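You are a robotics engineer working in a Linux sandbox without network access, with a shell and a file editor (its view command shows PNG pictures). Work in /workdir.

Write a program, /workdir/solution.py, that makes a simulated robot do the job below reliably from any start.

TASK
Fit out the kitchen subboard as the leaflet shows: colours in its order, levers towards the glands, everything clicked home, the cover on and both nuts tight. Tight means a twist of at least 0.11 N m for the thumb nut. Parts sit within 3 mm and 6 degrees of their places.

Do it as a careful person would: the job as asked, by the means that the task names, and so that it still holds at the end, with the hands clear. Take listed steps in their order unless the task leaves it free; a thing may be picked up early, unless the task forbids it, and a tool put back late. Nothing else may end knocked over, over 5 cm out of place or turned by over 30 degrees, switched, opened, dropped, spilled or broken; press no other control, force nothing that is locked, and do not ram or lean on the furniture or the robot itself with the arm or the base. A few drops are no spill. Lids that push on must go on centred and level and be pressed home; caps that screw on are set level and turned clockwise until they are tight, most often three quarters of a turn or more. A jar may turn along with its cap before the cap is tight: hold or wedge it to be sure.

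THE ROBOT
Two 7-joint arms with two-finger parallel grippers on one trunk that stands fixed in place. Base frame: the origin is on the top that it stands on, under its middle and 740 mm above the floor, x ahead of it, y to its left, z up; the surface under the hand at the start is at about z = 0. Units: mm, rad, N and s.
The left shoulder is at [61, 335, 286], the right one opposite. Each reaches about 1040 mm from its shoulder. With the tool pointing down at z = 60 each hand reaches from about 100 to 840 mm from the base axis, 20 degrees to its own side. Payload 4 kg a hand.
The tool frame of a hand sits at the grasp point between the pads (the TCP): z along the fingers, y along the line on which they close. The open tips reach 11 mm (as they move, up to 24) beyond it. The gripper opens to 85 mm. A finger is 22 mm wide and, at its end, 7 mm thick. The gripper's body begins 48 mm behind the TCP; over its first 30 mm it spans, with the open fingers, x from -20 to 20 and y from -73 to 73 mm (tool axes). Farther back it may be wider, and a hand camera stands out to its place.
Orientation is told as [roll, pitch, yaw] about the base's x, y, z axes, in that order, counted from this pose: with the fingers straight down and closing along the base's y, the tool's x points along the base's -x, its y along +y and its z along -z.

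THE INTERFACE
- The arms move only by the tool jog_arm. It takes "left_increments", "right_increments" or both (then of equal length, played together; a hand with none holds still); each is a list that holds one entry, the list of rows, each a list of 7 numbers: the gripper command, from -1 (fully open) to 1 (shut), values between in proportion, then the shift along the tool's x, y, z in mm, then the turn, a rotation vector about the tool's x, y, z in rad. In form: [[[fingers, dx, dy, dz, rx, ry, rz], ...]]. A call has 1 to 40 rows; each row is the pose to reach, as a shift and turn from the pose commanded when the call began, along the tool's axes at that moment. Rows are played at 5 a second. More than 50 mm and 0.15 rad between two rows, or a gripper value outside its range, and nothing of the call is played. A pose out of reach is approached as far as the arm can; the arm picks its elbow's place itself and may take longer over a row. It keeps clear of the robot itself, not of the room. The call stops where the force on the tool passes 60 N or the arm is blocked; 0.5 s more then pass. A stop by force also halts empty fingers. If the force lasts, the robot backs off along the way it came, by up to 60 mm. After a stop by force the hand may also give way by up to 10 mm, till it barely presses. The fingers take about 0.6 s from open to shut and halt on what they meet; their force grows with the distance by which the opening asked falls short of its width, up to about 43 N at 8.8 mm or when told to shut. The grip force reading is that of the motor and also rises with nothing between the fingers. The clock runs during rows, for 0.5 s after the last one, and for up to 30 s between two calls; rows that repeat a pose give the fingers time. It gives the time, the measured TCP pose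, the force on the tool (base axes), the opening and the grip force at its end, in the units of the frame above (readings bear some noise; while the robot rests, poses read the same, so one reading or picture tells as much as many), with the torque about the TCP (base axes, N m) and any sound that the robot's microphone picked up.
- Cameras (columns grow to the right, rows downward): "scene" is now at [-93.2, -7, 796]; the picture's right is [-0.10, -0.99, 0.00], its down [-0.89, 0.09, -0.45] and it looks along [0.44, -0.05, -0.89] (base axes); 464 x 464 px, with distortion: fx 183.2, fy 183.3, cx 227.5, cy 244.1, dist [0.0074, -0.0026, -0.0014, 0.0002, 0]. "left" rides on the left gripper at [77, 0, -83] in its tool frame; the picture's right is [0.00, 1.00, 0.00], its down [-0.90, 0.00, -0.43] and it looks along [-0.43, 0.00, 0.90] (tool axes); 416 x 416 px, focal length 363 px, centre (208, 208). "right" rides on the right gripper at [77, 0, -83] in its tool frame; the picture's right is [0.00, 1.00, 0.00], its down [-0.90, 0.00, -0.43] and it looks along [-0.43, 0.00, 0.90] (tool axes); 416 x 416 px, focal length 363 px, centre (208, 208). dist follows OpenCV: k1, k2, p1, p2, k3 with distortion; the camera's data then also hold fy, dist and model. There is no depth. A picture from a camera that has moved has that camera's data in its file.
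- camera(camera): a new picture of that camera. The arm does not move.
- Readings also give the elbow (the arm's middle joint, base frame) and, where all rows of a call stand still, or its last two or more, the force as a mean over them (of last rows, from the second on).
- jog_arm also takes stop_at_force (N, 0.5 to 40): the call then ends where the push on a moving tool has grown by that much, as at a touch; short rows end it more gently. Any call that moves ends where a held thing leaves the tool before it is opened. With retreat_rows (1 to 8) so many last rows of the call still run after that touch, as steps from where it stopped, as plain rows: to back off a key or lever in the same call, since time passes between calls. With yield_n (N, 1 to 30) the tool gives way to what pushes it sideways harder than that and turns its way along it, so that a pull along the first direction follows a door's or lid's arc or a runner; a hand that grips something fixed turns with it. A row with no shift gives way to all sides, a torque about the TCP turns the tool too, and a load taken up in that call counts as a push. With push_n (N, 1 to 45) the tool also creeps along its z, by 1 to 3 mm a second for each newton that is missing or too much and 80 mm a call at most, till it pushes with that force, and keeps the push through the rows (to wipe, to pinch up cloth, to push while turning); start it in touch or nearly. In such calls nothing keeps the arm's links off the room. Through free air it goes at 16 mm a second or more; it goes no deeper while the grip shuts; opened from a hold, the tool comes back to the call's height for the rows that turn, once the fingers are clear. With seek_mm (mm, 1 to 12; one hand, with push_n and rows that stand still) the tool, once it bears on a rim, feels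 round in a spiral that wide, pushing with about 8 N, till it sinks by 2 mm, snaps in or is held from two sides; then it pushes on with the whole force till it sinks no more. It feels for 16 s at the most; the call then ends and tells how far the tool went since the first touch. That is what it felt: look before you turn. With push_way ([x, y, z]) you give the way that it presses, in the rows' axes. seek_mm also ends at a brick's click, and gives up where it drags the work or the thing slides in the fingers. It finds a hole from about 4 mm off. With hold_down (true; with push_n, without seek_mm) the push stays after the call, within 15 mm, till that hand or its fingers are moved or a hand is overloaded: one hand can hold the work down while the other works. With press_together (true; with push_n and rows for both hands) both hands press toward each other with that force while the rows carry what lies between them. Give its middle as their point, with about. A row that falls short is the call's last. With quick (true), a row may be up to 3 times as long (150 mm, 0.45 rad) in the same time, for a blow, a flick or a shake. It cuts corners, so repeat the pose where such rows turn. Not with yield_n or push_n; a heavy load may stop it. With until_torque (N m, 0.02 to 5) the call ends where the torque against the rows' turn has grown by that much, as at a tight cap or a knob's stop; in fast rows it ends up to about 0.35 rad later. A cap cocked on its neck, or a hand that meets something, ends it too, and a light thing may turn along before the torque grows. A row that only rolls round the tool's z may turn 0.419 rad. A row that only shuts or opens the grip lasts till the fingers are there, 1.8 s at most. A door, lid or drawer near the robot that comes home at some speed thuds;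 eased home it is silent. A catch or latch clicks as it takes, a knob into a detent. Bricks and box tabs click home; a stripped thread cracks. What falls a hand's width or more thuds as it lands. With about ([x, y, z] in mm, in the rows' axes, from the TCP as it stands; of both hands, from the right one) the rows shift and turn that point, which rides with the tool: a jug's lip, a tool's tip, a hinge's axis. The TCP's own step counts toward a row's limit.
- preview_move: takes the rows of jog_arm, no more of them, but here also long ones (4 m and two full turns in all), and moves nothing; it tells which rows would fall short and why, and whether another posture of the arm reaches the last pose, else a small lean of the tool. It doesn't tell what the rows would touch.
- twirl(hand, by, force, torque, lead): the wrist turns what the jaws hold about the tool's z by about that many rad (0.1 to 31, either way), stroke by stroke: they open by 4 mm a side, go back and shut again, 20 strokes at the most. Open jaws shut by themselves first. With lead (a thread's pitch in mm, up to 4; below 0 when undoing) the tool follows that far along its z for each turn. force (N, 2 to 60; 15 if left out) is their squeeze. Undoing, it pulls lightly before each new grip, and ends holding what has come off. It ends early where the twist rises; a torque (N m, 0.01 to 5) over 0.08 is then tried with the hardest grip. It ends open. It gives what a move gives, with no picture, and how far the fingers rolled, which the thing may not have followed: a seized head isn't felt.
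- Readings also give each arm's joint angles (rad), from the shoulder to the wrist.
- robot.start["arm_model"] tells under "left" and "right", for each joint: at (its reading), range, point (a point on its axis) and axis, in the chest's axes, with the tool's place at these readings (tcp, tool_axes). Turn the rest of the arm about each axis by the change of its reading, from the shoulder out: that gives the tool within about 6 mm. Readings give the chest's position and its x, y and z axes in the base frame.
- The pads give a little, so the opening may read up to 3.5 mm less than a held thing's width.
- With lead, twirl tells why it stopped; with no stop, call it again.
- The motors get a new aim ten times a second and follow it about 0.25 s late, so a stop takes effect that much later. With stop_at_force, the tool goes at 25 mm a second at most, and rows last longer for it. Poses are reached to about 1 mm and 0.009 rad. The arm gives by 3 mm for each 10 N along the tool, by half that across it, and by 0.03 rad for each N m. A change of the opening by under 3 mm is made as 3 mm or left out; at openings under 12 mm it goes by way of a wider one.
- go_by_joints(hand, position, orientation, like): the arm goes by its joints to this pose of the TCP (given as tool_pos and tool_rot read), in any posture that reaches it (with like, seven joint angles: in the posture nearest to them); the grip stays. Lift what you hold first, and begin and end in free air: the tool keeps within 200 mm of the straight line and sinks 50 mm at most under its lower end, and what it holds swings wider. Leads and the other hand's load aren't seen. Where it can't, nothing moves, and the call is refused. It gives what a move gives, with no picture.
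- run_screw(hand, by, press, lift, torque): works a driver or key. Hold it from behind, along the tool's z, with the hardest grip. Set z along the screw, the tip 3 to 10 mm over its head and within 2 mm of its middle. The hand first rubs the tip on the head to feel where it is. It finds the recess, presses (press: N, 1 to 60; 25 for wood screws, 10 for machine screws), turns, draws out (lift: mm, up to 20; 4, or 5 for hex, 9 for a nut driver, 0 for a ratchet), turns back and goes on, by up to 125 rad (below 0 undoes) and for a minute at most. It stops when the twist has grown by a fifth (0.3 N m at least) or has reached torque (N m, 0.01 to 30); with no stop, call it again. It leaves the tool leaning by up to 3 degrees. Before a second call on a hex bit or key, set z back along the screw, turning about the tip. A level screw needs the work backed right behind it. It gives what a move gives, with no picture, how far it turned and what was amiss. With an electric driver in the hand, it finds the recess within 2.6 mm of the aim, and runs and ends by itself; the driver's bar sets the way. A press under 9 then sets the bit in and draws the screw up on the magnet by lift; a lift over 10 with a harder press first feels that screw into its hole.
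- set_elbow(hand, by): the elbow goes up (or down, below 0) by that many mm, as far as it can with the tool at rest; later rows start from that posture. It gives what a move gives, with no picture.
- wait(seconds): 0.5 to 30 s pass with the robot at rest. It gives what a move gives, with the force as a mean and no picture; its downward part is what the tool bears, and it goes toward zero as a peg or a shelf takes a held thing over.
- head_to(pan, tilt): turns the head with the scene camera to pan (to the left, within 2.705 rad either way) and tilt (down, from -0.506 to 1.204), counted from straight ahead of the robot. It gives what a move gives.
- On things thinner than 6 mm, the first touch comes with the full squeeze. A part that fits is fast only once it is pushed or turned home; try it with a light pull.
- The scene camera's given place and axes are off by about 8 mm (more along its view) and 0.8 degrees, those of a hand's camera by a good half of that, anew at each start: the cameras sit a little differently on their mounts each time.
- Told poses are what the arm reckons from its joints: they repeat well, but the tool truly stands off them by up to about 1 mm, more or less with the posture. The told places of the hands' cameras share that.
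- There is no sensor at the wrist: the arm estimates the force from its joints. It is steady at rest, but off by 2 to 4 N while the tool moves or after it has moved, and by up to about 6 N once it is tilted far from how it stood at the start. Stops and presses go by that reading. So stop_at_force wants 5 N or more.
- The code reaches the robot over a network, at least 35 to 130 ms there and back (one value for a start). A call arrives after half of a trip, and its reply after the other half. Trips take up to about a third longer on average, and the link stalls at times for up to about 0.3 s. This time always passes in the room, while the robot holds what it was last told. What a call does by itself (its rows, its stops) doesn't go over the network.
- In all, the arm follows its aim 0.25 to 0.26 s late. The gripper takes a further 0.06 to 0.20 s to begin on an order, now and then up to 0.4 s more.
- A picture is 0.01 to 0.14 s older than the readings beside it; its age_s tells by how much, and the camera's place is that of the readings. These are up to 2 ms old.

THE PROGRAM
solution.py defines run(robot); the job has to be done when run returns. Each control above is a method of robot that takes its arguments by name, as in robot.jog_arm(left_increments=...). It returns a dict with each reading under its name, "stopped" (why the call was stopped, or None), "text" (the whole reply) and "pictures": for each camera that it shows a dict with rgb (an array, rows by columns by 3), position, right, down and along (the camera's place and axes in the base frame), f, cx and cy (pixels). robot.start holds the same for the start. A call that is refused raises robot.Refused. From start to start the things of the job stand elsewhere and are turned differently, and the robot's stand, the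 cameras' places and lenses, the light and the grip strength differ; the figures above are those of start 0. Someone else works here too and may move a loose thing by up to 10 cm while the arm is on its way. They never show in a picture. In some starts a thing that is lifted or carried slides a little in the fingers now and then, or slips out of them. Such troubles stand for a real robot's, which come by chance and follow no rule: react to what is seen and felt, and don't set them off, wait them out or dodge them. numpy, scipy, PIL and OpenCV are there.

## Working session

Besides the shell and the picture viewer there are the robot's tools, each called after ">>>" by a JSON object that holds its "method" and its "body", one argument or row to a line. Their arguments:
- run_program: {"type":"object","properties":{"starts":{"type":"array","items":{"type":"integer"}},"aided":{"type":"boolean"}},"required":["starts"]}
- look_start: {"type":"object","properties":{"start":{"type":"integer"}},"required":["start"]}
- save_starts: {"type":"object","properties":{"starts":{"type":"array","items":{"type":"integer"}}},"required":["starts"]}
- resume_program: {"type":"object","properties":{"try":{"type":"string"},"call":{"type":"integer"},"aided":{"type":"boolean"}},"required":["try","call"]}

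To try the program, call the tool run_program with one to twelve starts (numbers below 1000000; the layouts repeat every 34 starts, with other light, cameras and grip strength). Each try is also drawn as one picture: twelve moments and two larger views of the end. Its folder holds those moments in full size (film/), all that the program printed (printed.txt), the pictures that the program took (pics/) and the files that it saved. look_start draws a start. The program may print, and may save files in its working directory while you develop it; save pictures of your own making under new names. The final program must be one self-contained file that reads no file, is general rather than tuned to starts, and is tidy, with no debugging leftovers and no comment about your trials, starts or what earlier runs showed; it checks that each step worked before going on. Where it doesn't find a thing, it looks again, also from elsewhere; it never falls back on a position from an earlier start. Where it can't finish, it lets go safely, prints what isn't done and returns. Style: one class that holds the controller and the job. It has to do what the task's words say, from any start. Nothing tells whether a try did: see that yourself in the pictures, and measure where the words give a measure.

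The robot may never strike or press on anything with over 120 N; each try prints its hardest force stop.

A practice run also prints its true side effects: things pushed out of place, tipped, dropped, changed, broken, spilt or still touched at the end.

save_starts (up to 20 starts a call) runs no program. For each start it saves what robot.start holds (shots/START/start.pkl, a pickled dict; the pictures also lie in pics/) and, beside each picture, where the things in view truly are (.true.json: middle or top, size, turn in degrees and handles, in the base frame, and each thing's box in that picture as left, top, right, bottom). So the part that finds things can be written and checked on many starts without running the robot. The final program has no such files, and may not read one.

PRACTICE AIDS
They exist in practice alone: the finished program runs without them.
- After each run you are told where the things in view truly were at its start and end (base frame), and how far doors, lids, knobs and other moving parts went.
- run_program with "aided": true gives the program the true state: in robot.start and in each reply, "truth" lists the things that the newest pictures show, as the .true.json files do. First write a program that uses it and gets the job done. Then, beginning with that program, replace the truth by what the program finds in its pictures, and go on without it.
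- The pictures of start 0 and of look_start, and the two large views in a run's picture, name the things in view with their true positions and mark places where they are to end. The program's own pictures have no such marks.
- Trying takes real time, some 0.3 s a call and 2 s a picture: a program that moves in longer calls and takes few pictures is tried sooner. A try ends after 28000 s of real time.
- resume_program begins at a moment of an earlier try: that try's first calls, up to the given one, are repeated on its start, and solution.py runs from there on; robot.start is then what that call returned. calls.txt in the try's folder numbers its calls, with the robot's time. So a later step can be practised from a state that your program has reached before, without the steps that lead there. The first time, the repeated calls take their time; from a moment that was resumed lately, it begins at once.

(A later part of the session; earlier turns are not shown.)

```bash
cd /workdir; sed -n 481,980p dev/src/50_job.py
```

```text
        chances = 0.1 + np.exp(-(distances / 600) ** 4)
        for place in places:
            chances += 40 * np.exp(-(np.linalg.norm((self.cells - place)[:, :2], axis=1) / 110) ** 2)
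        appeal = [np.ones(len(outlook.tools)) for outlook in self.outlooks]
        for count in range(most_views):
            if not self.missing():
                break
            if leads := self.leads(self.glimpses if count % 3 == 2 else []):
                self.inspect(leads[0])
                continue
            merits = [weights * (outlook.cells @ (chances * self.unseen)) / self.seconds_to(outlook.arm, outlook.angles)
                      for outlook, weights in zip(self.outlooks, appeal)]
            side = int(np.argmax([merit.max() for merit in merits]))
            outlook, tool = self.outlooks[side], self.outlooks[side].tools[merits[side].argmax()]
            appeal[side] *= 1 - np.exp(-((outlook.tools - tool)[:, :3] ** 2 @ (2, 2, 2, 1e-4)).sum(1))
            if view := self.look_from(outlook.arm, tool):
                views[:] = views[-MOST_VIEWS:] + [view]
                self.take_stock(views)

    def close_views(self, middle, loose, arms, count, distances=(220, 290, 380)):
        """Arms and tool poses for looking at a point past some things, each from another side."""
        world = self.body(loose)
        choices = [(arm, tool) for arm in arms
                   for tool in self.viewpoints(arm, [middle], distances, (-0.2, 0.1, 0.3, 0.5, 0.7), 10)]
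        cameras = np.array([tool @ arm.mount for arm, tool in choices]).reshape(-1, 4, 4)
        ranges, rays = np.linalg.norm(cameras[:, :3, 3] - middle, axis=1), cameras[:, :3, 2]
        costs = np.array([self.seconds_to(arm, postures(arm.hand, tool[None])[0])[0] for arm, tool in choices])
        costs += ranges / 6 + 60 * rays[:, 2] + 200 * (cast(world, cameras[:, :3, 3], rays, 6)[0] < ranges - 20)
        for _ in choices[:count]:
            best = costs.argmin()
            costs += 50 * np.exp(-(np.linalg.norm(rays - rays[best], axis=1) / 0.35) ** 2)
            yield choices[best]

    def look_round(self, middle, loose, count, distances=(220, 290, 380)):
        """Views of a point from several sides, each taken when it is asked for."""
        choices = self.close_views(middle, loose, self.arms, count, distances)
        return (view for choice in choices if (view := self.look_from(*choice)))

    def inspect(self, thing):
        """Makes sure what a thing is and how it lies. One that hides its colour is taken for a missing one."""
        views = list(self.look_round(middle_of(thing), self.others(thing), 2))
        for count in range(len(views)):
            self.take_stock(views[:count + 1], thing if count == len(views) - 1 else None)
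        for other in self.loose:
            if other is thing or overlap(other, thing):
                tints = (step.tint for step in self.missing() if step.shape is other.shape)
                other.tint, other.inspected = other.tint or next(tints, None), True
        self.glimpses = [other for other in self.glimpses if math.dist(middle_of(other), middle_of(thing)) > 40]

    def hunt(self, place):
        """Looks closely round a place for missing parts that lie askew, on or in other things.

        Those that are plain to see go on the map. Returns the best guesses for the others.
        """
        inward = (self.enclosure.pose[:3, 3] - place) * (1, 1, 0)
        middle = place * (1, 1, 0) + inward * 70 / max(np.linalg.norm(inward), 140) + 45 * Z
        distances = (400, 470) if any(step.shape is COVER for step in self.missing()) else (280, 350)
        views, guesses = list(self.look_round(middle, self.loose, 5, distances)), []
        for count in range(len(views)):
            self.take_stock(views[:count + 1])
        self.loose = [thing for thing in self.loose
                      if is_sure(thing) and not is_refuted(views, thing, self.body(self.others(thing)))]
        for step in sorted(self.missing(), key=lambda step: -step.shape.radius)[:3 * (len(views) > 2)]:
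            for stray in strays_in(views, middle, step, joined([self.body(self.loose), TABLE_TOP])):
                if stray.inspected or all(math.dist(middle_of(stray), spot) > 20 for spot in self.empty_places):
                    (self.loose if stray.inspected else guesses).append(stray)
                    break
        return [stray for stray in guesses if stray.score > 0.12]

    def search(self):
        """Finds parts that have slipped or been moved: on the open table if they are there, else by hunting."""
        places, views, guesses = [self.enclosure.pose[:3, 3]] + self.last_slip + self.last_seen, [], []
        self.glimpses, self.unseen = [], np.ones(len(self.cells))
        for turn, count in enumerate((3, 6, 6, 10, 10, 10)):
            self.explore(count, views, self.last_seen or places)
            for stray in sorted(guesses, key=lambda stray: -stray.score) if turn > 1 else ():
                taken = any(other.stray and overlap(stray, other) for other in self.loose)
                if not taken and name_of(stray) in map(name_of, self.missing()):
                    stray.inspected = True
                    self.loose = [thing for thing in self.loose if is_sure(thing)] + [stray]
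            if not self.missing() or turn == 5:
                break
            guesses += self.hunt(places[-1 - turn % len(places)] + self.random.normal(0, 20 * turn, 3))
        self.last_seen = []

    def measure(self, arm):
        """Finds how a hand holds its load; after the first time, by how it looked then. Returns the view."""
        view, held = self.picture(arm), arm.held
        fingers = placed(view.tool, hand_model(round(held.width)).fingers)
        world, frame = joined([grown(fingers, 0.7), self.body(self.loose)]), view.tool @ held.pose
        close = Record(**vars(view) | {"robot": NO_ROBOT})
        if held.looks:
            frame = found_in_fingers(close, held.looks, frame, world)
        else:
            frame = fitted([close], held.shape, frame, (1.5, 1, 0.6), HELD_FAST, world, view.tool[:3, [2, 0, 1]])
            held.looks = photographed(close, held.shape, frame, world)
        held.pose = inverse(view.tool) @ frame
        return view

    def enclosure_in(self, view, things):
        """The enclosure's pose as a close view shows it, which cancels the arm's own small errors."""
        world = grown(joined(bodies_of(self.seated + things)), 1.5)
        return fitted([view], ENCLOSURE, self.enclosure.pose, (1.5, 1, 0.6), NEARLY_KNOWN, world)

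    # ---- planning

    def efforts(self, arm, frames, grasps, tilt_cost):
        """The cost of each grasp of a thing at each of some poses, which all have the same side up."""
        tilts = tilts_over_table(frames[0], grasps)
        usable = np.nonzero(np.isfinite(tilts))[0]
        result = np.full((len(frames), len(tilts)), np.inf)
        if len(usable):
            tools = (frames[:, None] @ grasps.poses[usable]).reshape(-1, 4, 4)
            ease = postures(arm.hand, tools)[1]
            costs = np.where(ease > 0, 8 * np.exp(-abs(ease) / 15), np.inf)
            for tool in arm.setbacks:
                costs += 20 * np.exp(-((tools - tool)[:, :3] ** 2 @ (10, 10, 10, 1e-4)).sum(1))
            result[:, usable] = costs.reshape(len(frames), -1) + tilt_cost * tilts[usable] ** 2
        return result

    def transfer(self, scene, model, thing, arms, grasps, goals, goal_costs, step=None):
        """The best move that takes a thing, or what is in hand already, to one of some poses."""
        options = []
        for number, arm in enumerate(arms):
            taking = grasps.costs + (self.efforts(arm, thing.pose[None], grasps, 14)[0] if thing else 0)
            usable = np.nonzero(np.isfinite(taking))[0]
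            putting = self.efforts(arm, goals, some_of(grasps, usable), 40 if step else 14)
            totals = taking[usable] + goal_costs[:, None] + putting + 2 * arm.parked
            goal, index = np.nonzero(np.isfinite(totals))
            options += zip(totals[goal, index].tolist(), [number] * len(goal), goal.tolist(), usable[index].tolist())

        @lru_cache(None)
        def way(number, goal, index):
            frame, seating = (thing.pose, None) if goal is None else (goals[goal], step)
            return access(arms[number].hand, scene, model, frame, grasps.poses[index], grasps.widths[index], seating)

        @lru_cache(None)
        def cramped(goal, index):
            frame = thing.pose if goal is None else goals[goal]
            return is_cramped(scene, frame @ grasps.poses[index], grasps.widths[index])

        @lru_cache(None)
        def snug(index):
            return is_snug(model, grasps.poses[index], grasps.widths[index])

        moves = []
        for cost, number, goal, index in sorted(options):
            if len(moves) > 7 or moves and cost > moves[0].cost or way.cache_info().misses > 3000:
                break
            if thing and cramped(None, index) or cramped(goal, index) or not arms[number].held and snug(index):
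                continue
            take = way(number, None, index) if thing else None
            if (take or not thing) and (put := way(number, goal, index)):
                moves.append(Record(arm=arms[number], thing=thing, grasp=grasps.poses[index], take=take, put=put,
                                    width=grasps.widths[index], step=step, rough=False,
                                    cost=cost + put.cost + (take.cost if take else 0)))
                moves.sort(key=lambda move: move.cost)
        return moves[0] if moves else None

    def seating(self, step, thing, arms):
        """The best move that takes a thing straight to a step's seat."""
        grasps = GRASPS[step.shape.name]
        usable = tilts_over_table(step.seat, grasps) < (0.06 if step.shape is NUT else MOST_SEATING_TILT)
        if step.shape is NUT:
            usable &= np.linalg.norm(grasps.poses[:, :2, 3], axis=1) < 1.5
        seats = self.enclosure.pose @ step.seat @ np.array(step.shape.symmetries)
        scene = self.scene(self.others(thing) if thing else [])
        return self.transfer(scene, step.shape, thing, arms, some_of(grasps, usable), seats, np.zeros(len(seats)), step)

    def open_spots(self, model, thing, loose):
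        """Places on the table with room for a thing among others, and costs for those that are tight or awkward."""
        spots = moved(self.enclosure.pose, grid(np.arange(-500, 501, 40), np.arange(-340, 261, 40), [0]))
        spots[:, 2] = RELEASE_HEIGHT
        world = joined([self.body(loose), self.tall_things()])
        room = np.min([gaps(world, spots + height * Z, 300) for height in (0, 25, 90)], 0) - model.radius
        spans = np.linalg.norm((spots[:, None] - list(SHOULDERS.values()))[..., :2], axis=2)
        costs = 20 * np.exp(-abs(room) / 25) + (((spans - 460) / 110) ** 2).sum(1)
        costs += np.maximum(240 - spots[:, 0], 0) / 6
        for place in self.spots_tried + ([middle_of(thing)] if thing else []):
            costs += 15 * np.exp(-(np.linalg.norm(spots - place, axis=1) / 100) ** 2)
        return spots[room > 8], costs[room > 8]

    def onward_grasps(self, step, rest):
        """By which arms and grasps a part goes on from a resting pose: to its seat, or upright."""
        if rest[2, 2] > 0.9:
            moves = [self.seating(step, None, [arm]) for arm in self.arms]
            return [(move.arm, only(move.grasp, move.width, move.cost)) for move in moves if move]
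        grasps = GRASPS[step.shape.name]
        tilts = [tilts_over_table(frame, grasps) for frame in (rest, pose(RELEASE_HEIGHT * Z))]
        costs = grasps.costs + 14 * np.square(tilts).sum(0)
        return [(arm, some_of(grasps, [costs.argmin()])) for arm in self.arms if np.isfinite(costs.min())]

    def staging(self, model, thing, arms, grasps, step=None, loose=None):
        """The best move that sets a thing down in the open: upright if it can, and handy for a step."""
        loose = self.others(thing) if loose is None else loose
        scene, (spots, spot_costs) = self.scene(loose), self.open_spots(model, thing, loose)
        for up in model.ups if len(spots) else ():
            rests = [turned(Z, k * math.tau / 12) @ resting(model, up) for k in range(12)]
            frames = np.array([pose(spot) @ rest for spot in spots for rest in rests])
            lying, costs = pose(-RELEASE_HEIGHT * Z) @ frames, np.repeat(spot_costs, len(rests))
            onward = self.onward_grasps(step, rests[0]) if step else []
            options = [grasp.costs[0] + self.efforts(arm, lying, grasp, 14)[:, 0] for arm, grasp in onward]
            costs += np.min(options + [np.full(len(frames), 90)], 0)
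            order = np.argsort(costs)
            handy = (k for k in order[:500] if not onward or any(
                np.isfinite(option[k]) and access(arm.hand, scene, model, lying[k], grasp.poses[0], grasp.widths[0])
                for (arm, grasp), option in zip(onward, options)))
            turns = np.array(model.symmetries[::max(model.folds // 2, 1)])[:1 if up[2] else 2]
            for some in list(itertools.islice(handy, 80)), order[:1600:11]:
                goals = (frames[some, None] @ turns).reshape(-1, 4, 4)
                if len(goals) and (move := self.transfer(scene, model, thing, arms, grasps, goals,
                                                         np.repeat(costs[some], len(turns)))):
                    return move
        return None

    def dumping(self, model, frame, thing, arms, grasps):
        """The best move that lowers a thing to the open table just as it hangs, to lie as it will."""
        scene = self.scene(self.others(thing), rough=True)
        spots, costs = self.open_spots(model, thing, self.others(thing))
        free = (k for k in np.argsort(grasps.costs)
                if not (thing and is_cramped(scene, frame @ grasps.poses[k], grasps.widths[k] + 7.5)))
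        grasps, best = some_of(grasps, list(itertools.islice(free, 400))), np.argsort(costs)[:10]
        rests = [pose(10 * Z, k * math.tau / 8 * Z) @ resting(model, frame[2, :3]) for k in range(8)]
        goals = np.array([pose(spot) @ rest for spot in spots[best] for rest in rests])
        if len(goals) and (move := self.transfer(scene, model, thing, arms, grasps, goals, np.repeat(costs[best], 8))):
            move.rough = True
            return move
        return None

    def freeing(self, thing, step, depth=2):
        """A move that takes a thing into the open, or else one that takes away what hinders that."""
        model, grasps = thing.shape, GRASPS[thing.shape.name]
        if move := self.staging(model, thing, self.arms, grasps, step):
            return move
        if depth and (move := self.staging(model, thing, self.arms, grasps, loose=[])):
            for other in self.others(thing):
                if not access(move.arm.hand, self.scene([other]), model, thing.pose, move.grasp, move.width):
                    if clearing := self.freeing(other, None, depth - 1):
                        return clearing
        return None if model is COVER else self.dumping(model, thing.pose, thing, self.arms, rough_grasps(thing))

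    def plan(self, step):
        """The next move for a step: to the seat if there is one, else one that prepares for that."""
        things = [thing for thing in self.loose if thing.stray]
        if not things:
            things = self.candidates(step)[:sum(name_of(other) == name_of(step) for other in self.steps)]
            if moves := [move for thing in things if (move := self.seating(step, thing, self.arms))]:
                return min(moves, key=lambda move: move.cost)
        for thing in things:
            if move := self.freeing(thing, step if thing.shape is step.shape else None):
                return move
        self.forget(things[0])
        raise RuntimeError(f"no way to take hold of the {name_of(things[0])} was found")

    # ---- handling

    def approach(self, move):
        """Brings a hand over a thing and looks at it once more. Returns the thing and the access to it."""
        arm, known = move.arm, move.thing
        hover = outlook = move.take.empty[-1]
        if known.stray:
            self.travel(arm, hover)
            return known, move.take
        ray = middle_of(known) - (hover @ arm.mount)[:3, 3]
        if ray[2] > -0.7 * np.linalg.norm(ray) or ray @ (hover @ arm.mount)[:3, 2] < 0.92 * np.linalg.norm(ray):
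            _, outlook = next(self.close_views(middle_of(known), self.others(known), [arm], 1), (arm, hover))
        self.set_opening(arm, WIDEST_OPENING)
        self.travel(arm, outlook)
        self.take_stock([self.picture(arm)], known)
        matches = [(apart(thing.pose @ turn, known.pose), thing, thing.pose @ turn)
                   for thing in self.candidates(known) for turn in known.shape.symmetries]
        matches = [(angle, thing, frame) for (shift, angle), thing, frame in matches if shift < 20 and angle < 0.3]
        require(matches, f"the {name_of(known)} wasn't where it had been")
        _, thing, frame = min(matches, key=lambda match: match[0])
        scene = self.scene(self.others(thing), 0.7, move.rough)
        if not (take := access(arm.hand, scene, thing.shape, frame, move.grasp, move.width)):
            arm.setbacks.append(move.take.tool)
            raise RuntimeError(f"the {name_of(thing)} couldn't be taken as planned")
        if outlook is not hover:
            self.travel(arm, take.empty[-1])
        return thing, take

    def pick(self, move):
        """Takes hold of a thing and lifts it."""
        arm, (thing, take) = move.arm, self.approach(move)
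        self.set_opening(arm, take.opening)
        arm.exit = take.empty
        try:
            self.creep(arm, take.empty[::-1])
            error = inverse(take.tool) @ self.tool(arm.hand)
            self.set_opening(arm, 0)
            require(self.width(arm) > 5 if move.rough else -4.5 < self.width(arm) - move.width < 2.5,
                    f"the fingers missed the {name_of(thing)}")
        except RuntimeError:
            self.set_opening(arm, take.opening)
            self.forget(thing)
            self.empty_places.append(middle_of(thing))
            arm.setbacks.append(take.tool)
            raise
        grasp = move.grasp @ pose(error[:3, 3] * (1, 0, 1), turn_of(error) * Y)
        arm.held = Record(shape=thing.shape, tint=thing.tint, width=move.width, pose=inverse(grasp), looks=None,
                          rough=move.rough or thing.stray)
        self.loose, arm.exit = self.others(thing), take.loaded
        if not arm.held.rough:
            self.measure(arm)
        self.withdraw(arm)

    def release(self, arm, put):
        """Lets go of a thing and takes the hand away, at first straight back from where it really is."""
        arm.held, arm.exit = None, put.empty
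        self.set_opening(arm, put.opening)
        arm.exit = [arm.aim @ inverse(put.tool) @ put.empty[1], put.empty[-1]]
        self.withdraw(arm)

    def lower(self, arm, frame, beyond):
        """Lowers a load towards a pose till it touches. Returns how far over that pose it then is."""
        self.follow(arm, [pose(-beyond * Z) @ frame @ inverse(arm.held.pose)], stop_at_force=7)
        return self.height_over(arm, frame)

    def height_over(self, arm, frame):
        return (self.tool(arm.hand) @ arm.held.pose - frame)[2, 3]

    def put_down(self, move):
        """Sets what a hand holds down on the table. What it holds only roughly has to be looked for there."""
        arm, held, put, frame = move.arm, move.arm.held, move.put, move.put.frame
        self.spots_tried.append(frame[:3, 3])
        self.travel(arm, put.loaded[-1])
        if not held.rough:
            self.measure(arm)
            scene, grasp = self.scene(self.loose, 1), inverse(held.pose)
            ways = (access(arm.hand, scene, held.shape, pose(lift * Z) @ frame, grasp, held.width)
                    for lift in (0, 1.5, 3))
            require(put := next(filter(None, ways), None), f"the {name_of(held)} has slid in the fingers")
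        arm.exit = put.loaded
        self.creep(arm, put.loaded[::-1])
        if self.lower(arm, frame, 25 if held.rough else 10) > 4 and not held.rough:
            arm.setbacks.append(put.tool)
            raise RuntimeError("something is in the way on the table")
        if held.rough:
            self.last_seen.append(frame[:3, 3])
        else:
            self.loose.append(as_lying(held, pose(-RELEASE_HEIGHT * Z) @ frame))
        self.release(arm, put)

    def line_up(self, arm, step, frame):
        """Measures a load and the enclosure from where the hand is. Returns the access to the seat."""
        view, held = self.measure(arm), arm.held
        enclosure = self.enclosure_in(view, [Record(shape=held.shape, pose=view.tool @ held.pose)])
        put = access(arm.hand, self.scene(self.loose, 1), held.shape, frame, inverse(held.pose), held.width, step)
        require(put, f"the {name_of(held)} has slid in the fingers")
        return put, enclosure @ inverse(self.enclosure.pose) @ frame

    def enter(self, move, offset):
        """Lines a load up just over its seat, some way off it, and takes it home. Returns the access if it went."""
        arm, step = move.arm, move.step
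        put, seat = self.line_up(arm, step, move.put.frame)
        shift = self.enclosure.pose[:3, :3] @ (min(step.aside, 0.4) + offset[0], offset[1], step.entry)
        arm.exit = [pose(step.entry * Z) @ put.tool] + put.loaded[1:]
        self.settle(arm, pose(shift) @ seat)
        self.lower(arm, pose(shift * (1, 1, 0)) @ seat, 2)
        if self.press(arm, step, seat):
            return put
        self.follow(arm, [pose((step.entry - self.height_over(arm, seat)) * Z) @ arm.aim])
        return None

    def insert(self, move):
        """Takes what a hand holds to its seat and home."""
        arm, step, held = move.arm, move.step, move.arm.held
        self.travel(arm, move.put.loaded[-1])
        put, seat = self.line_up(arm, step, move.put.frame)
        arm.exit = put.loaded[1:]
        entry = pose(step.aside * self.enclosure.pose[:3, 0] + step.entry * Z) @ seat @ inverse(held.pose)
        self.creep(arm, [pose((arm.aim - entry)[2, 3] * Z) @ entry, entry])
        tries = (self.enter(move, offset) for offset in ((0, 0), (0, 0), (0.8, 1), (0.8, -1), (-1, 0), (1.6, 0)))
        put = next(filter(None, tries), None)
        held.rough = not put
        require(put, f"the {name_of(step)} didn't go in")
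        done = step.shape is not NUT or self.tighten(arm, put.tool)
        self.release(arm, put)
        part = Record(shape=step.shape, tint=step.tint, pose=move.put.frame, step=step)
        self.set_opening(arm, WIDEST_OPENING)
        if not (done and self.verified(part, [self.picture(arm)])):
            self.last_seen.append(middle_of(part))
            raise RuntimeError(f"the {name_of(step)} isn't in its place")
        self.seated.append(part)
        self.steps.pop(0)

    def verified(self, part, views):
        """Whether some views, or else closer ones from other sides, show a part in its seat."""
        world = joined(bodies_of([self.enclosure] + [other for other in self.seated if other is not part]))
        for view in itertools.chain(views, self.look_round(middle_of(part), self.loose, 4)):
            prepare(view, self.enclosure.pose)
            if sits_right([view], part, world):
                return True
        return False

    def tighten(self, arm, tool):
        """Turns a nut down on its stud, with the hand as high as at a pose. Returns whether it proved tight."""
        arm.held = None
        for _ in range(9):
            reply = self.call("twirl", hand=arm.hand, by=31, force=15, torque=NUT_TORQUE, lead=1.0)
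            arm.aim, arm.opening = self.tool(arm.hand), self.width(arm)
            if self.width(arm) < 20:
                break
            if "twist" in (reply["stopped"] or "") and reply["fingers rolled"] < 1:
                return True
            self.follow(arm, [pose((tool - arm.aim)[2, 3] * Z) @ arm.aim], stop_at_force=10)
        return False

    def let_go(self, arm):
        """Lowers a load till it touches whatever is under it, and lets go."""
        start, opening = arm.aim, arm.held.width + 8
        self.last_seen.append(start[:3, 3])
        arm.held = None
        self.follow(arm, [pose(-start[2, 3] * Z) @ start], stop_at_force=7)
        self.set_opening(arm, opening)
        self.follow(arm, [start])

    def recover(self):
        """Gets the hands back up and empty after an attempt has failed."""
        for arm in self.arms:
            for _ in range(4):
                try:
                    self.withdraw(arm)
                    if held := arm.held:
                        grasp = only(inverse(held.pose), held.width)
                        step = self.steps[0] if self.steps[0].shape is held.shape else None
                        move = (self.staging(held.shape, None, [arm], grasp, step)
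                                or self.dumping(held.shape, arm.aim @ held.pose, None, [arm], grasp))
                        require(move, "no room to set a part down was found")
                        held.rough |= move.rough
                        self.put_down(move)
                except TROUBLES as trouble:
                    self.note(trouble)
            if arm.held:
                self.let_go(arm)

    # ---- the job

    def recheck(self, parts):
        """Looks at seated parts again, and takes up anew the steps of those that have come out."""
        views = list(self.look_round(np.mean([middle_of(part) for part in parts], 0), self.loose, 1))
        for part in parts[::-1]:
            if not self.verified(part, views):
                self.seated = [other for other in self.seated if other is not part]
                self.steps.insert(0, part.step)
                self.last_seen.append(middle_of(part))

    def attempt(self, step):
        """Makes one move for a step."""
        move = self.plan(step)
        self.pick(move)
        self.catches -= self.new_clicks()
        if move.step:
            self.insert(move)
        else:
            self.put_down(move)

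    def fit(self, step):
        """Works at a step till it is done."""
        searches, self.spots_tried = 0, []
        for _ in range(20):
            try:
                if self.last_seen or any(other is step for other in self.missing()):
                    self.search()
                searches += not self.candidates(step)
                require(self.candidates(step), f"no {name_of(step)} was found")
                self.attempt(step)
            except TROUBLES as trouble:
                self.note(trouble)
                self.recover()
            if not self.steps or self.steps[0] is not step:
                return
            require(searches < 2, f"no {name_of(step)} was found")
        raise RuntimeError(f"the {name_of(step)} couldn't be fitted")

    def note(self, trouble):
        print(f"Trying again: {trouble}.")

    def run(self):
        try:
            self.survey()
            while self.steps:
                if self.new_clicks() < 0 and self.steps[0].shape is not NUT:
                    self.recheck(self.seated[-3:])
                if self.steps[0].shape is COVER:
                    self.recheck([part for part in self.seated if part.shape is GLAND])
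                self.fit(self.steps[0])
        except TROUBLES as trouble:
            print(f"Stopped: {trouble}. Not done: {', '.join(map(name_of, self.steps))}.")
        for arm in self.arms if self.enclosure else ():
            with suppress(*TROUBLES):
                self.park(arm)


def run(robot):
    Fitter(robot).run()
```

```bash
cd /workdir; cat build.sh; cat dev/tail.py; cat dev/sum.sh; ls shots
```

```text
#!/bin/bash
# usage: build.sh [until_step] [resume_state] [patch]
cd /workdir; cat dev/src/*.py dev/tail.py > solution.py
printf 'UNTIL = %s\nRESUME = "%s"\nPATCH = """%s"""\n' "${1:-0}" "${2:+/workdir/$2}" "$3" >> solution.py
python3 -c "import ast;ast.parse(open('/workdir/solution.py').read())"


import pickle, time, traceback, os
STATICS = [ENCLOSURE, LEAFLET, *KINDS, *TEMPLATES]
class Pk(pickle.Pickler):
    def persistent_id(self, o):
        if isinstance(o, Record):
            for k, s in enumerate(STATICS):
                if o is s: return k
class Un(pickle.Unpickler):
    def persistent_load(self, k): return STATICS[k]
def r1(v, n=1): return np.round(np.array(v, float), n).tolist()
def told(t):
    m = middle_of(t); return f"{name_of(t)}@{r1(m)} yaw{math.degrees(math.atan2(t.pose[1,0],t.pose[0,0])):.0f} up{r1(t.pose[2,:3],0)} s{getattr(t,'score',0):.2f}"
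class Dbg(Fitter):
    n = 0; shots = 0; trouble = 0
    def say(self, *a):
        with open('log.txt', 'a') as f: print(*a, file=f)
    def call(self, control, **a):
        try: r = super().call(control, **a)
        except RuntimeError as e:
            self.say('   REFUSED', control, str(e.__cause__)[:300]); raise
        self.n += 1
        h = a.get('hand') or ('left' if 'left_increments' in a else 'right' if 'right_increments' in a else None)
        if h:
            o = {k: (r1(v) if isinstance(v, list) else v) for k, v in a.items() if 'incr' not in k and k not in ('hand', 'like', 'orientation', 'position', 'push_way')}
            if 'like' in a: o['dq'] = round(float(abs(np.array(a['like']) - r[h + '_joint angles']).max()), 2)
            rows = a.get(h + '_increments', [[]])[0]
            self.say(f"   {self.n} t{r['clock']:.0f} {h[0]} {control[:3]}", f"{len(rows)}r {r1(rows[-1][1:4])}" if rows else '', o or '', '->', r1(r[h + '_tool_pos']), 'F', r1(r[h + '_wrist_force'], 0), 'w', r[h + '_gripper_width'],
                     *[f"{k}={r[k]}" for k in ('stopped', 'heard', 'fingers rolled') if r.get(k)])
            if control == 'twirl': self.say('     ', r['text'][-200:].replace('\n', ' | '))
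            if 'seek_mm' in a: self.say('     ', r['text'][:300].replace('\n', ' | '))
        return r
    def picture(self, arm):
        v = super().picture(arm)
        d = {k: x for k, x in self.reading.items() if k not in ('text', 'arm_model')}
        d['mount'] = arm.mount; d['held'] = arm.held; d['loose'] = self.loose; d['seated'] = self.seated; d['enc'] = self.enclosure; d['leaf'] = self.leaflet
        with open(f'v{self.n:04d}.pkl', 'wb') as f: Pk(f).dump(d)
        self.say(f'   {self.n} picture', arm.hand); self.shots += 1
        return v
    def checkpoint(self):
        with open(f'state{self.n:04d}.pkl', 'wb') as f: Pk(f).dump({k: v for k, v in vars(self).items() if k not in ('robot', 't0')})
    def survey(self):
        if self.cells is None:
            super().survey()
            self.say('SURVEY', self.reading['clock'], 'pictures', self.shots, 'cpu', round(time.process_time()), 'enc', r1(self.enclosure.pose[:3, 3]), 'missing', [name_of(s) for s in self.missing()])
            for t in self.loose: self.say('  ', told(t))
    def attempt(self, step):
        self.checkpoint()
        self.say(f'ATTEMPT call {self.n} step {20 - len(self.steps)} {name_of(step)} t{self.reading["clock"]:.0f} cpu {time.process_time():.0f}')
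        if UNTIL and 20 - len(self.steps) > UNTIL: raise KeyboardInterrupt
        super().attempt(step)
    def pick(self, m):
        tl = lambda t: round(math.degrees(math.acos(min(1, -t[2, 2]))))
        self.say(' PICK', m.arm.hand, told(m.thing), f'w{m.width} tilt {tl(m.take.tool)}>{tl(m.put.tool)} cost {m.cost:.0f} open {m.take.opening}', 'SEAT' if m.step else 'ROUGH' if m.rough else f'to {r1(m.put.frame[:3,3],0)}')
        super().pick(m)
    def search(self):
        m = self.missing()
        if m: self.checkpoint(); self.say(f'SEARCH call {self.n}', [name_of(s) for s in m], r1(self.last_seen, 0))
        before = list(self.loose); n = self.shots; super().search()
        if m: self.say('FOUND', self.shots - n, 'views', [told(t) + ' STRAY' * t.stray for t in self.loose if not any(o.shape is t.shape and math.dist(middle_of(o), middle_of(t)) < 15 for o in before)], 'missing', [name_of(s) for s in self.missing()])
    def hunt(self, place):
        self.say('  hunt', r1(place, 0), f'cpu {time.process_time():.0f}'); g = super().hunt(place)
        self.say('  hunted', [told(t) for t in self.loose if t.stray], 'weak', [told(t) for t in g], f'cpu {time.process_time():.0f}'); return g
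    def inspect(self, thing):
        self.say('  inspect', told(thing)); super().inspect(thing)
    def verified(self, part, views):
        n = self.shots; ok = super().verified(part, views)
        if self.shots > n or not ok: self.say('VERIFY', self.n, name_of(part), ok, self.shots - n)
        return ok
    def take_stock(self, views, doubted=None):
        before = list(self.loose); super().take_stock(views, doubted)
        if self.cells is not None and len(views) == 1:
            for t in self.loose:
                near = [o for o in before if o.shape is t.shape and math.dist(middle_of(o), middle_of(t)) < 15]
                if not near: self.say('    new', told(t))
                elif near[0] is doubted: self.say('    again', told(t), 'shift', r1(middle_of(t) - middle_of(near[0])))
            for o in before:
                if not any(o.shape is t.shape and math.dist(middle_of(o), middle_of(t)) < 15 for t in self.loose): self.say('    lost', told(o))
    def measure(self, arm):
        before = arm.held.pose; v = super().measure(arm); h = arm.held
        d = h.pose @ inverse(before)
        fr = v.tool @ h.pose; m = moved(fr, h.shape.middle)
        for t in self.reading.get('truth') or []:
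            if math.dist(t['centre'], m) < 12: self.say('    truth-est (tool)', r1((np.array(t['centre']) - m) @ v.tool[:3, :3]), 'tilt', t['tilt'], 'est', round(math.degrees(math.acos(min(1, abs(fr[2, 2])))), 1))
        self.say('    measure shift', r1(moved(h.pose, h.shape.middle) - moved(before, h.shape.middle), 2), 'turn', r1(np.degrees(turn_of(d))), 'support', round(support(matched_edges(v, h.shape, v.tool @ h.pose, 2)), 2))
        return v
    def enclosure_in(self, view, things):
        e = super().enclosure_in(view, things); d = inverse(self.enclosure.pose) @ e
        self.say('    enclosure', r1(d[:3, 3], 2), r1(np.degrees(turn_of(d)), 2)); return e
    def height_over(self, arm, frame):
        h = super().height_over(arm, frame); d = inverse(frame) @ self.tool(arm.hand) @ arm.held.pose
        self.say('    over', r1(d[:3, 3], 2), r1(np.degrees(turn_of(d)))); return h
    def settle(self, arm, frame):
        self.goal = frame; super().settle(arm, frame); self.goal = None
    def follow(self, arm, poses, **o):
        g = getattr(self, 'goal', None)
        if g is not None and arm.held: d = inverse(g) @ self.tool(arm.hand) @ arm.held.pose; self.say('    settle', r1(d[:3, 3]), r1(np.degrees(turn_of(d))))
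        return super().follow(arm, poses, **o)
    def note(self, trouble):
        self.say('TROUBLE', trouble); self.trouble += 1
        if not isinstance(trouble, RuntimeError): self.say('  ' + ''.join(traceback.format_tb(trouble.__traceback__))); print('BUG', repr(trouble))
        self.here = getattr(self, 'here', []) + [len(self.steps)]
        if self.here.count(len(self.steps)) > 6: raise KeyboardInterrupt
class Drops(Dbg):
    dropped = ()
    def insert(self, move):
        s = int(os.getcwd().split('start')[-1]); k = 20 - len(self.steps); rng = np.random.default_rng([s, k])
        if k in self.dropped or rng.random() > (0.6 if move.step.shape in (COVER, NUT, BRACKET) else 0.27): return super().insert(move)
        self.dropped += (k,); arm = move.arm; held = arm.held
        for _ in range(40):
            goal = move.put.loaded[-1].copy(); goal[:2, 3] = (goal[:2, 3] + moved(self.enclosure.pose, (rng.uniform(-200, 200), rng.uniform(-200, 100), 0))[:2]) / 2
            goal = goal @ turned(Z, rng.uniform(-.6, .6)) @ pose(turn=np.r_[rng.uniform(-.15, .15, 2), 0]); goal[2, 3] += rng.uniform(5, 40)
            if roomy(arm.hand, goal[None], self.around(arm))[0] and gaps(self.tall_things(), moved(goal, hand_model(85).sparse)).min() > 25: break
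        self.travel(arm, goal); arm.held = None
        self.set_opening(arm, min(85, held.width + 12)); self.follow(arm, [pose(20 * Z) @ arm.aim]); self.say('DROP', self.n, name_of(held)); arm.held = held
        self.set_opening(arm, 0); self.say('NOT DROPPED'); super().insert(move)
class Flips(Dbg):
    def survey(self):
        super().survey()
        for model, chain in ((GLAND, (Y, -Z)), (GLAND, (Y, -Z)), (GLAND, (Y,)), (NUT, (X, -Z)), (NUT, (X, -Z))):
            try:
                things = [t for t in self.loose if t.shape is model and t.pose[2, 2] > .9 and is_sure(t)]; old = model.ups
                for up in chain:
                    model.ups = (up,); self.spots_tried = []
                    try: move = next(filter(None, (self.staging(model, t, self.arms, GRASPS[model.name]) for t in things)), None)
                    finally: model.ups = old
                    require(move, 'no flip'); self.say('FLIP', self.n); self.pick(move); self.put_down(move); things = self.loose[-1:]
            except TROUBLES as e: self.say('FLIP failed', e); self.recover()
        self.loose = [t for t in self.loose if t.shape not in (GLAND, NUT)]
        self.steps = self.steps[2:6] + self.steps[-2:]; self.say('FLIPPED', self.n)
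    def insert(self, move):
        if move.step.shape is not NUT: return super().insert(move)
        self.say('NUT READY'); self.recover(); self.steps.pop(0); self.loose[-1].tint = RED
def run(robot):
    t = time.time()
    if RESUME:
        cls = Drops if 'drops' in PATCH else Dbg; f = cls.__new__(cls); f.robot = robot
        vars(f).update(Un(open(RESUME, 'rb')).load()); f.reading.update(robot.start)
        exec(PATCH.replace('drops', ''))
    else: f = {'drops': Drops, 'flips': Flips}.get(PATCH, Dbg)(robot)
    try: f.run()
    except KeyboardInterrupt: pass
    except Exception: f.say(traceback.format_exc()); print(traceback.format_exc()[-500:])
    f.checkpoint()
    print('left', len(f.steps), 'troubles', f.trouble, 'calls', f.n, 'pictures', f.shots, 'real', round(time.time() - t), 'cpu', round(time.process_time()))
#!/bin/bash
# sum.sh run [starts]
r=$(printf %03d $1); shift
for d in $(if [ $# -gt 0 ]; then for s in "$@"; do echo /workdir/runs/${r}_start$s; done; else ls -d /workdir/runs/${r}_start*; fi); do echo "== $d" | sed 's/.*runs.//'
awk '/^ATTEMPT/{c=$3; st=$5} /^ PICK/{p=$0} /^TROUBLE/{sub(/ PICK /,"",p); print c, "s" st, substr($0,9), "|", substr(p,1,120); p=""} /^Traceback/{t=1} t{print} /REFUSED/&&!/go_by/{print c, $0} /^FOUND|^VERIFY|NOT DROPPED/{print "  ", substr($0,1,220)} /^SURVEY/{ if ($0 !~ /missing \[\]/ || $4>30) print }' $d/log.txt | sed -e 's/\.0\b//g' -e 's/, /,/g' -e 's/-0\([],]\)/0\1/g' -e 's/missing \[\]//' -e 's/\(\[[-0-9]*\)\.[0-9]\(,[-0-9]*\)\.[0-9]/\1\2/g'; done
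0
1
10
11
12
13
14
15
16
17
18
19
2
3
4
5
6
7
8
9
```

```bash
cd /workdir; cat dev/src/*.py > solution.py; python3 -c "import ast;ast.parse(open('solution.py').read())"; md5sum solution.py; for r in 017 018 019 020; do rm -rf runs/${r}_start*/pics; done; df -h /workdir | tail -1
```

```text
447e1c27d40184cb1ffa976504e30906  solution.py
/dev/vda        252G   61G   21G  75% /
```

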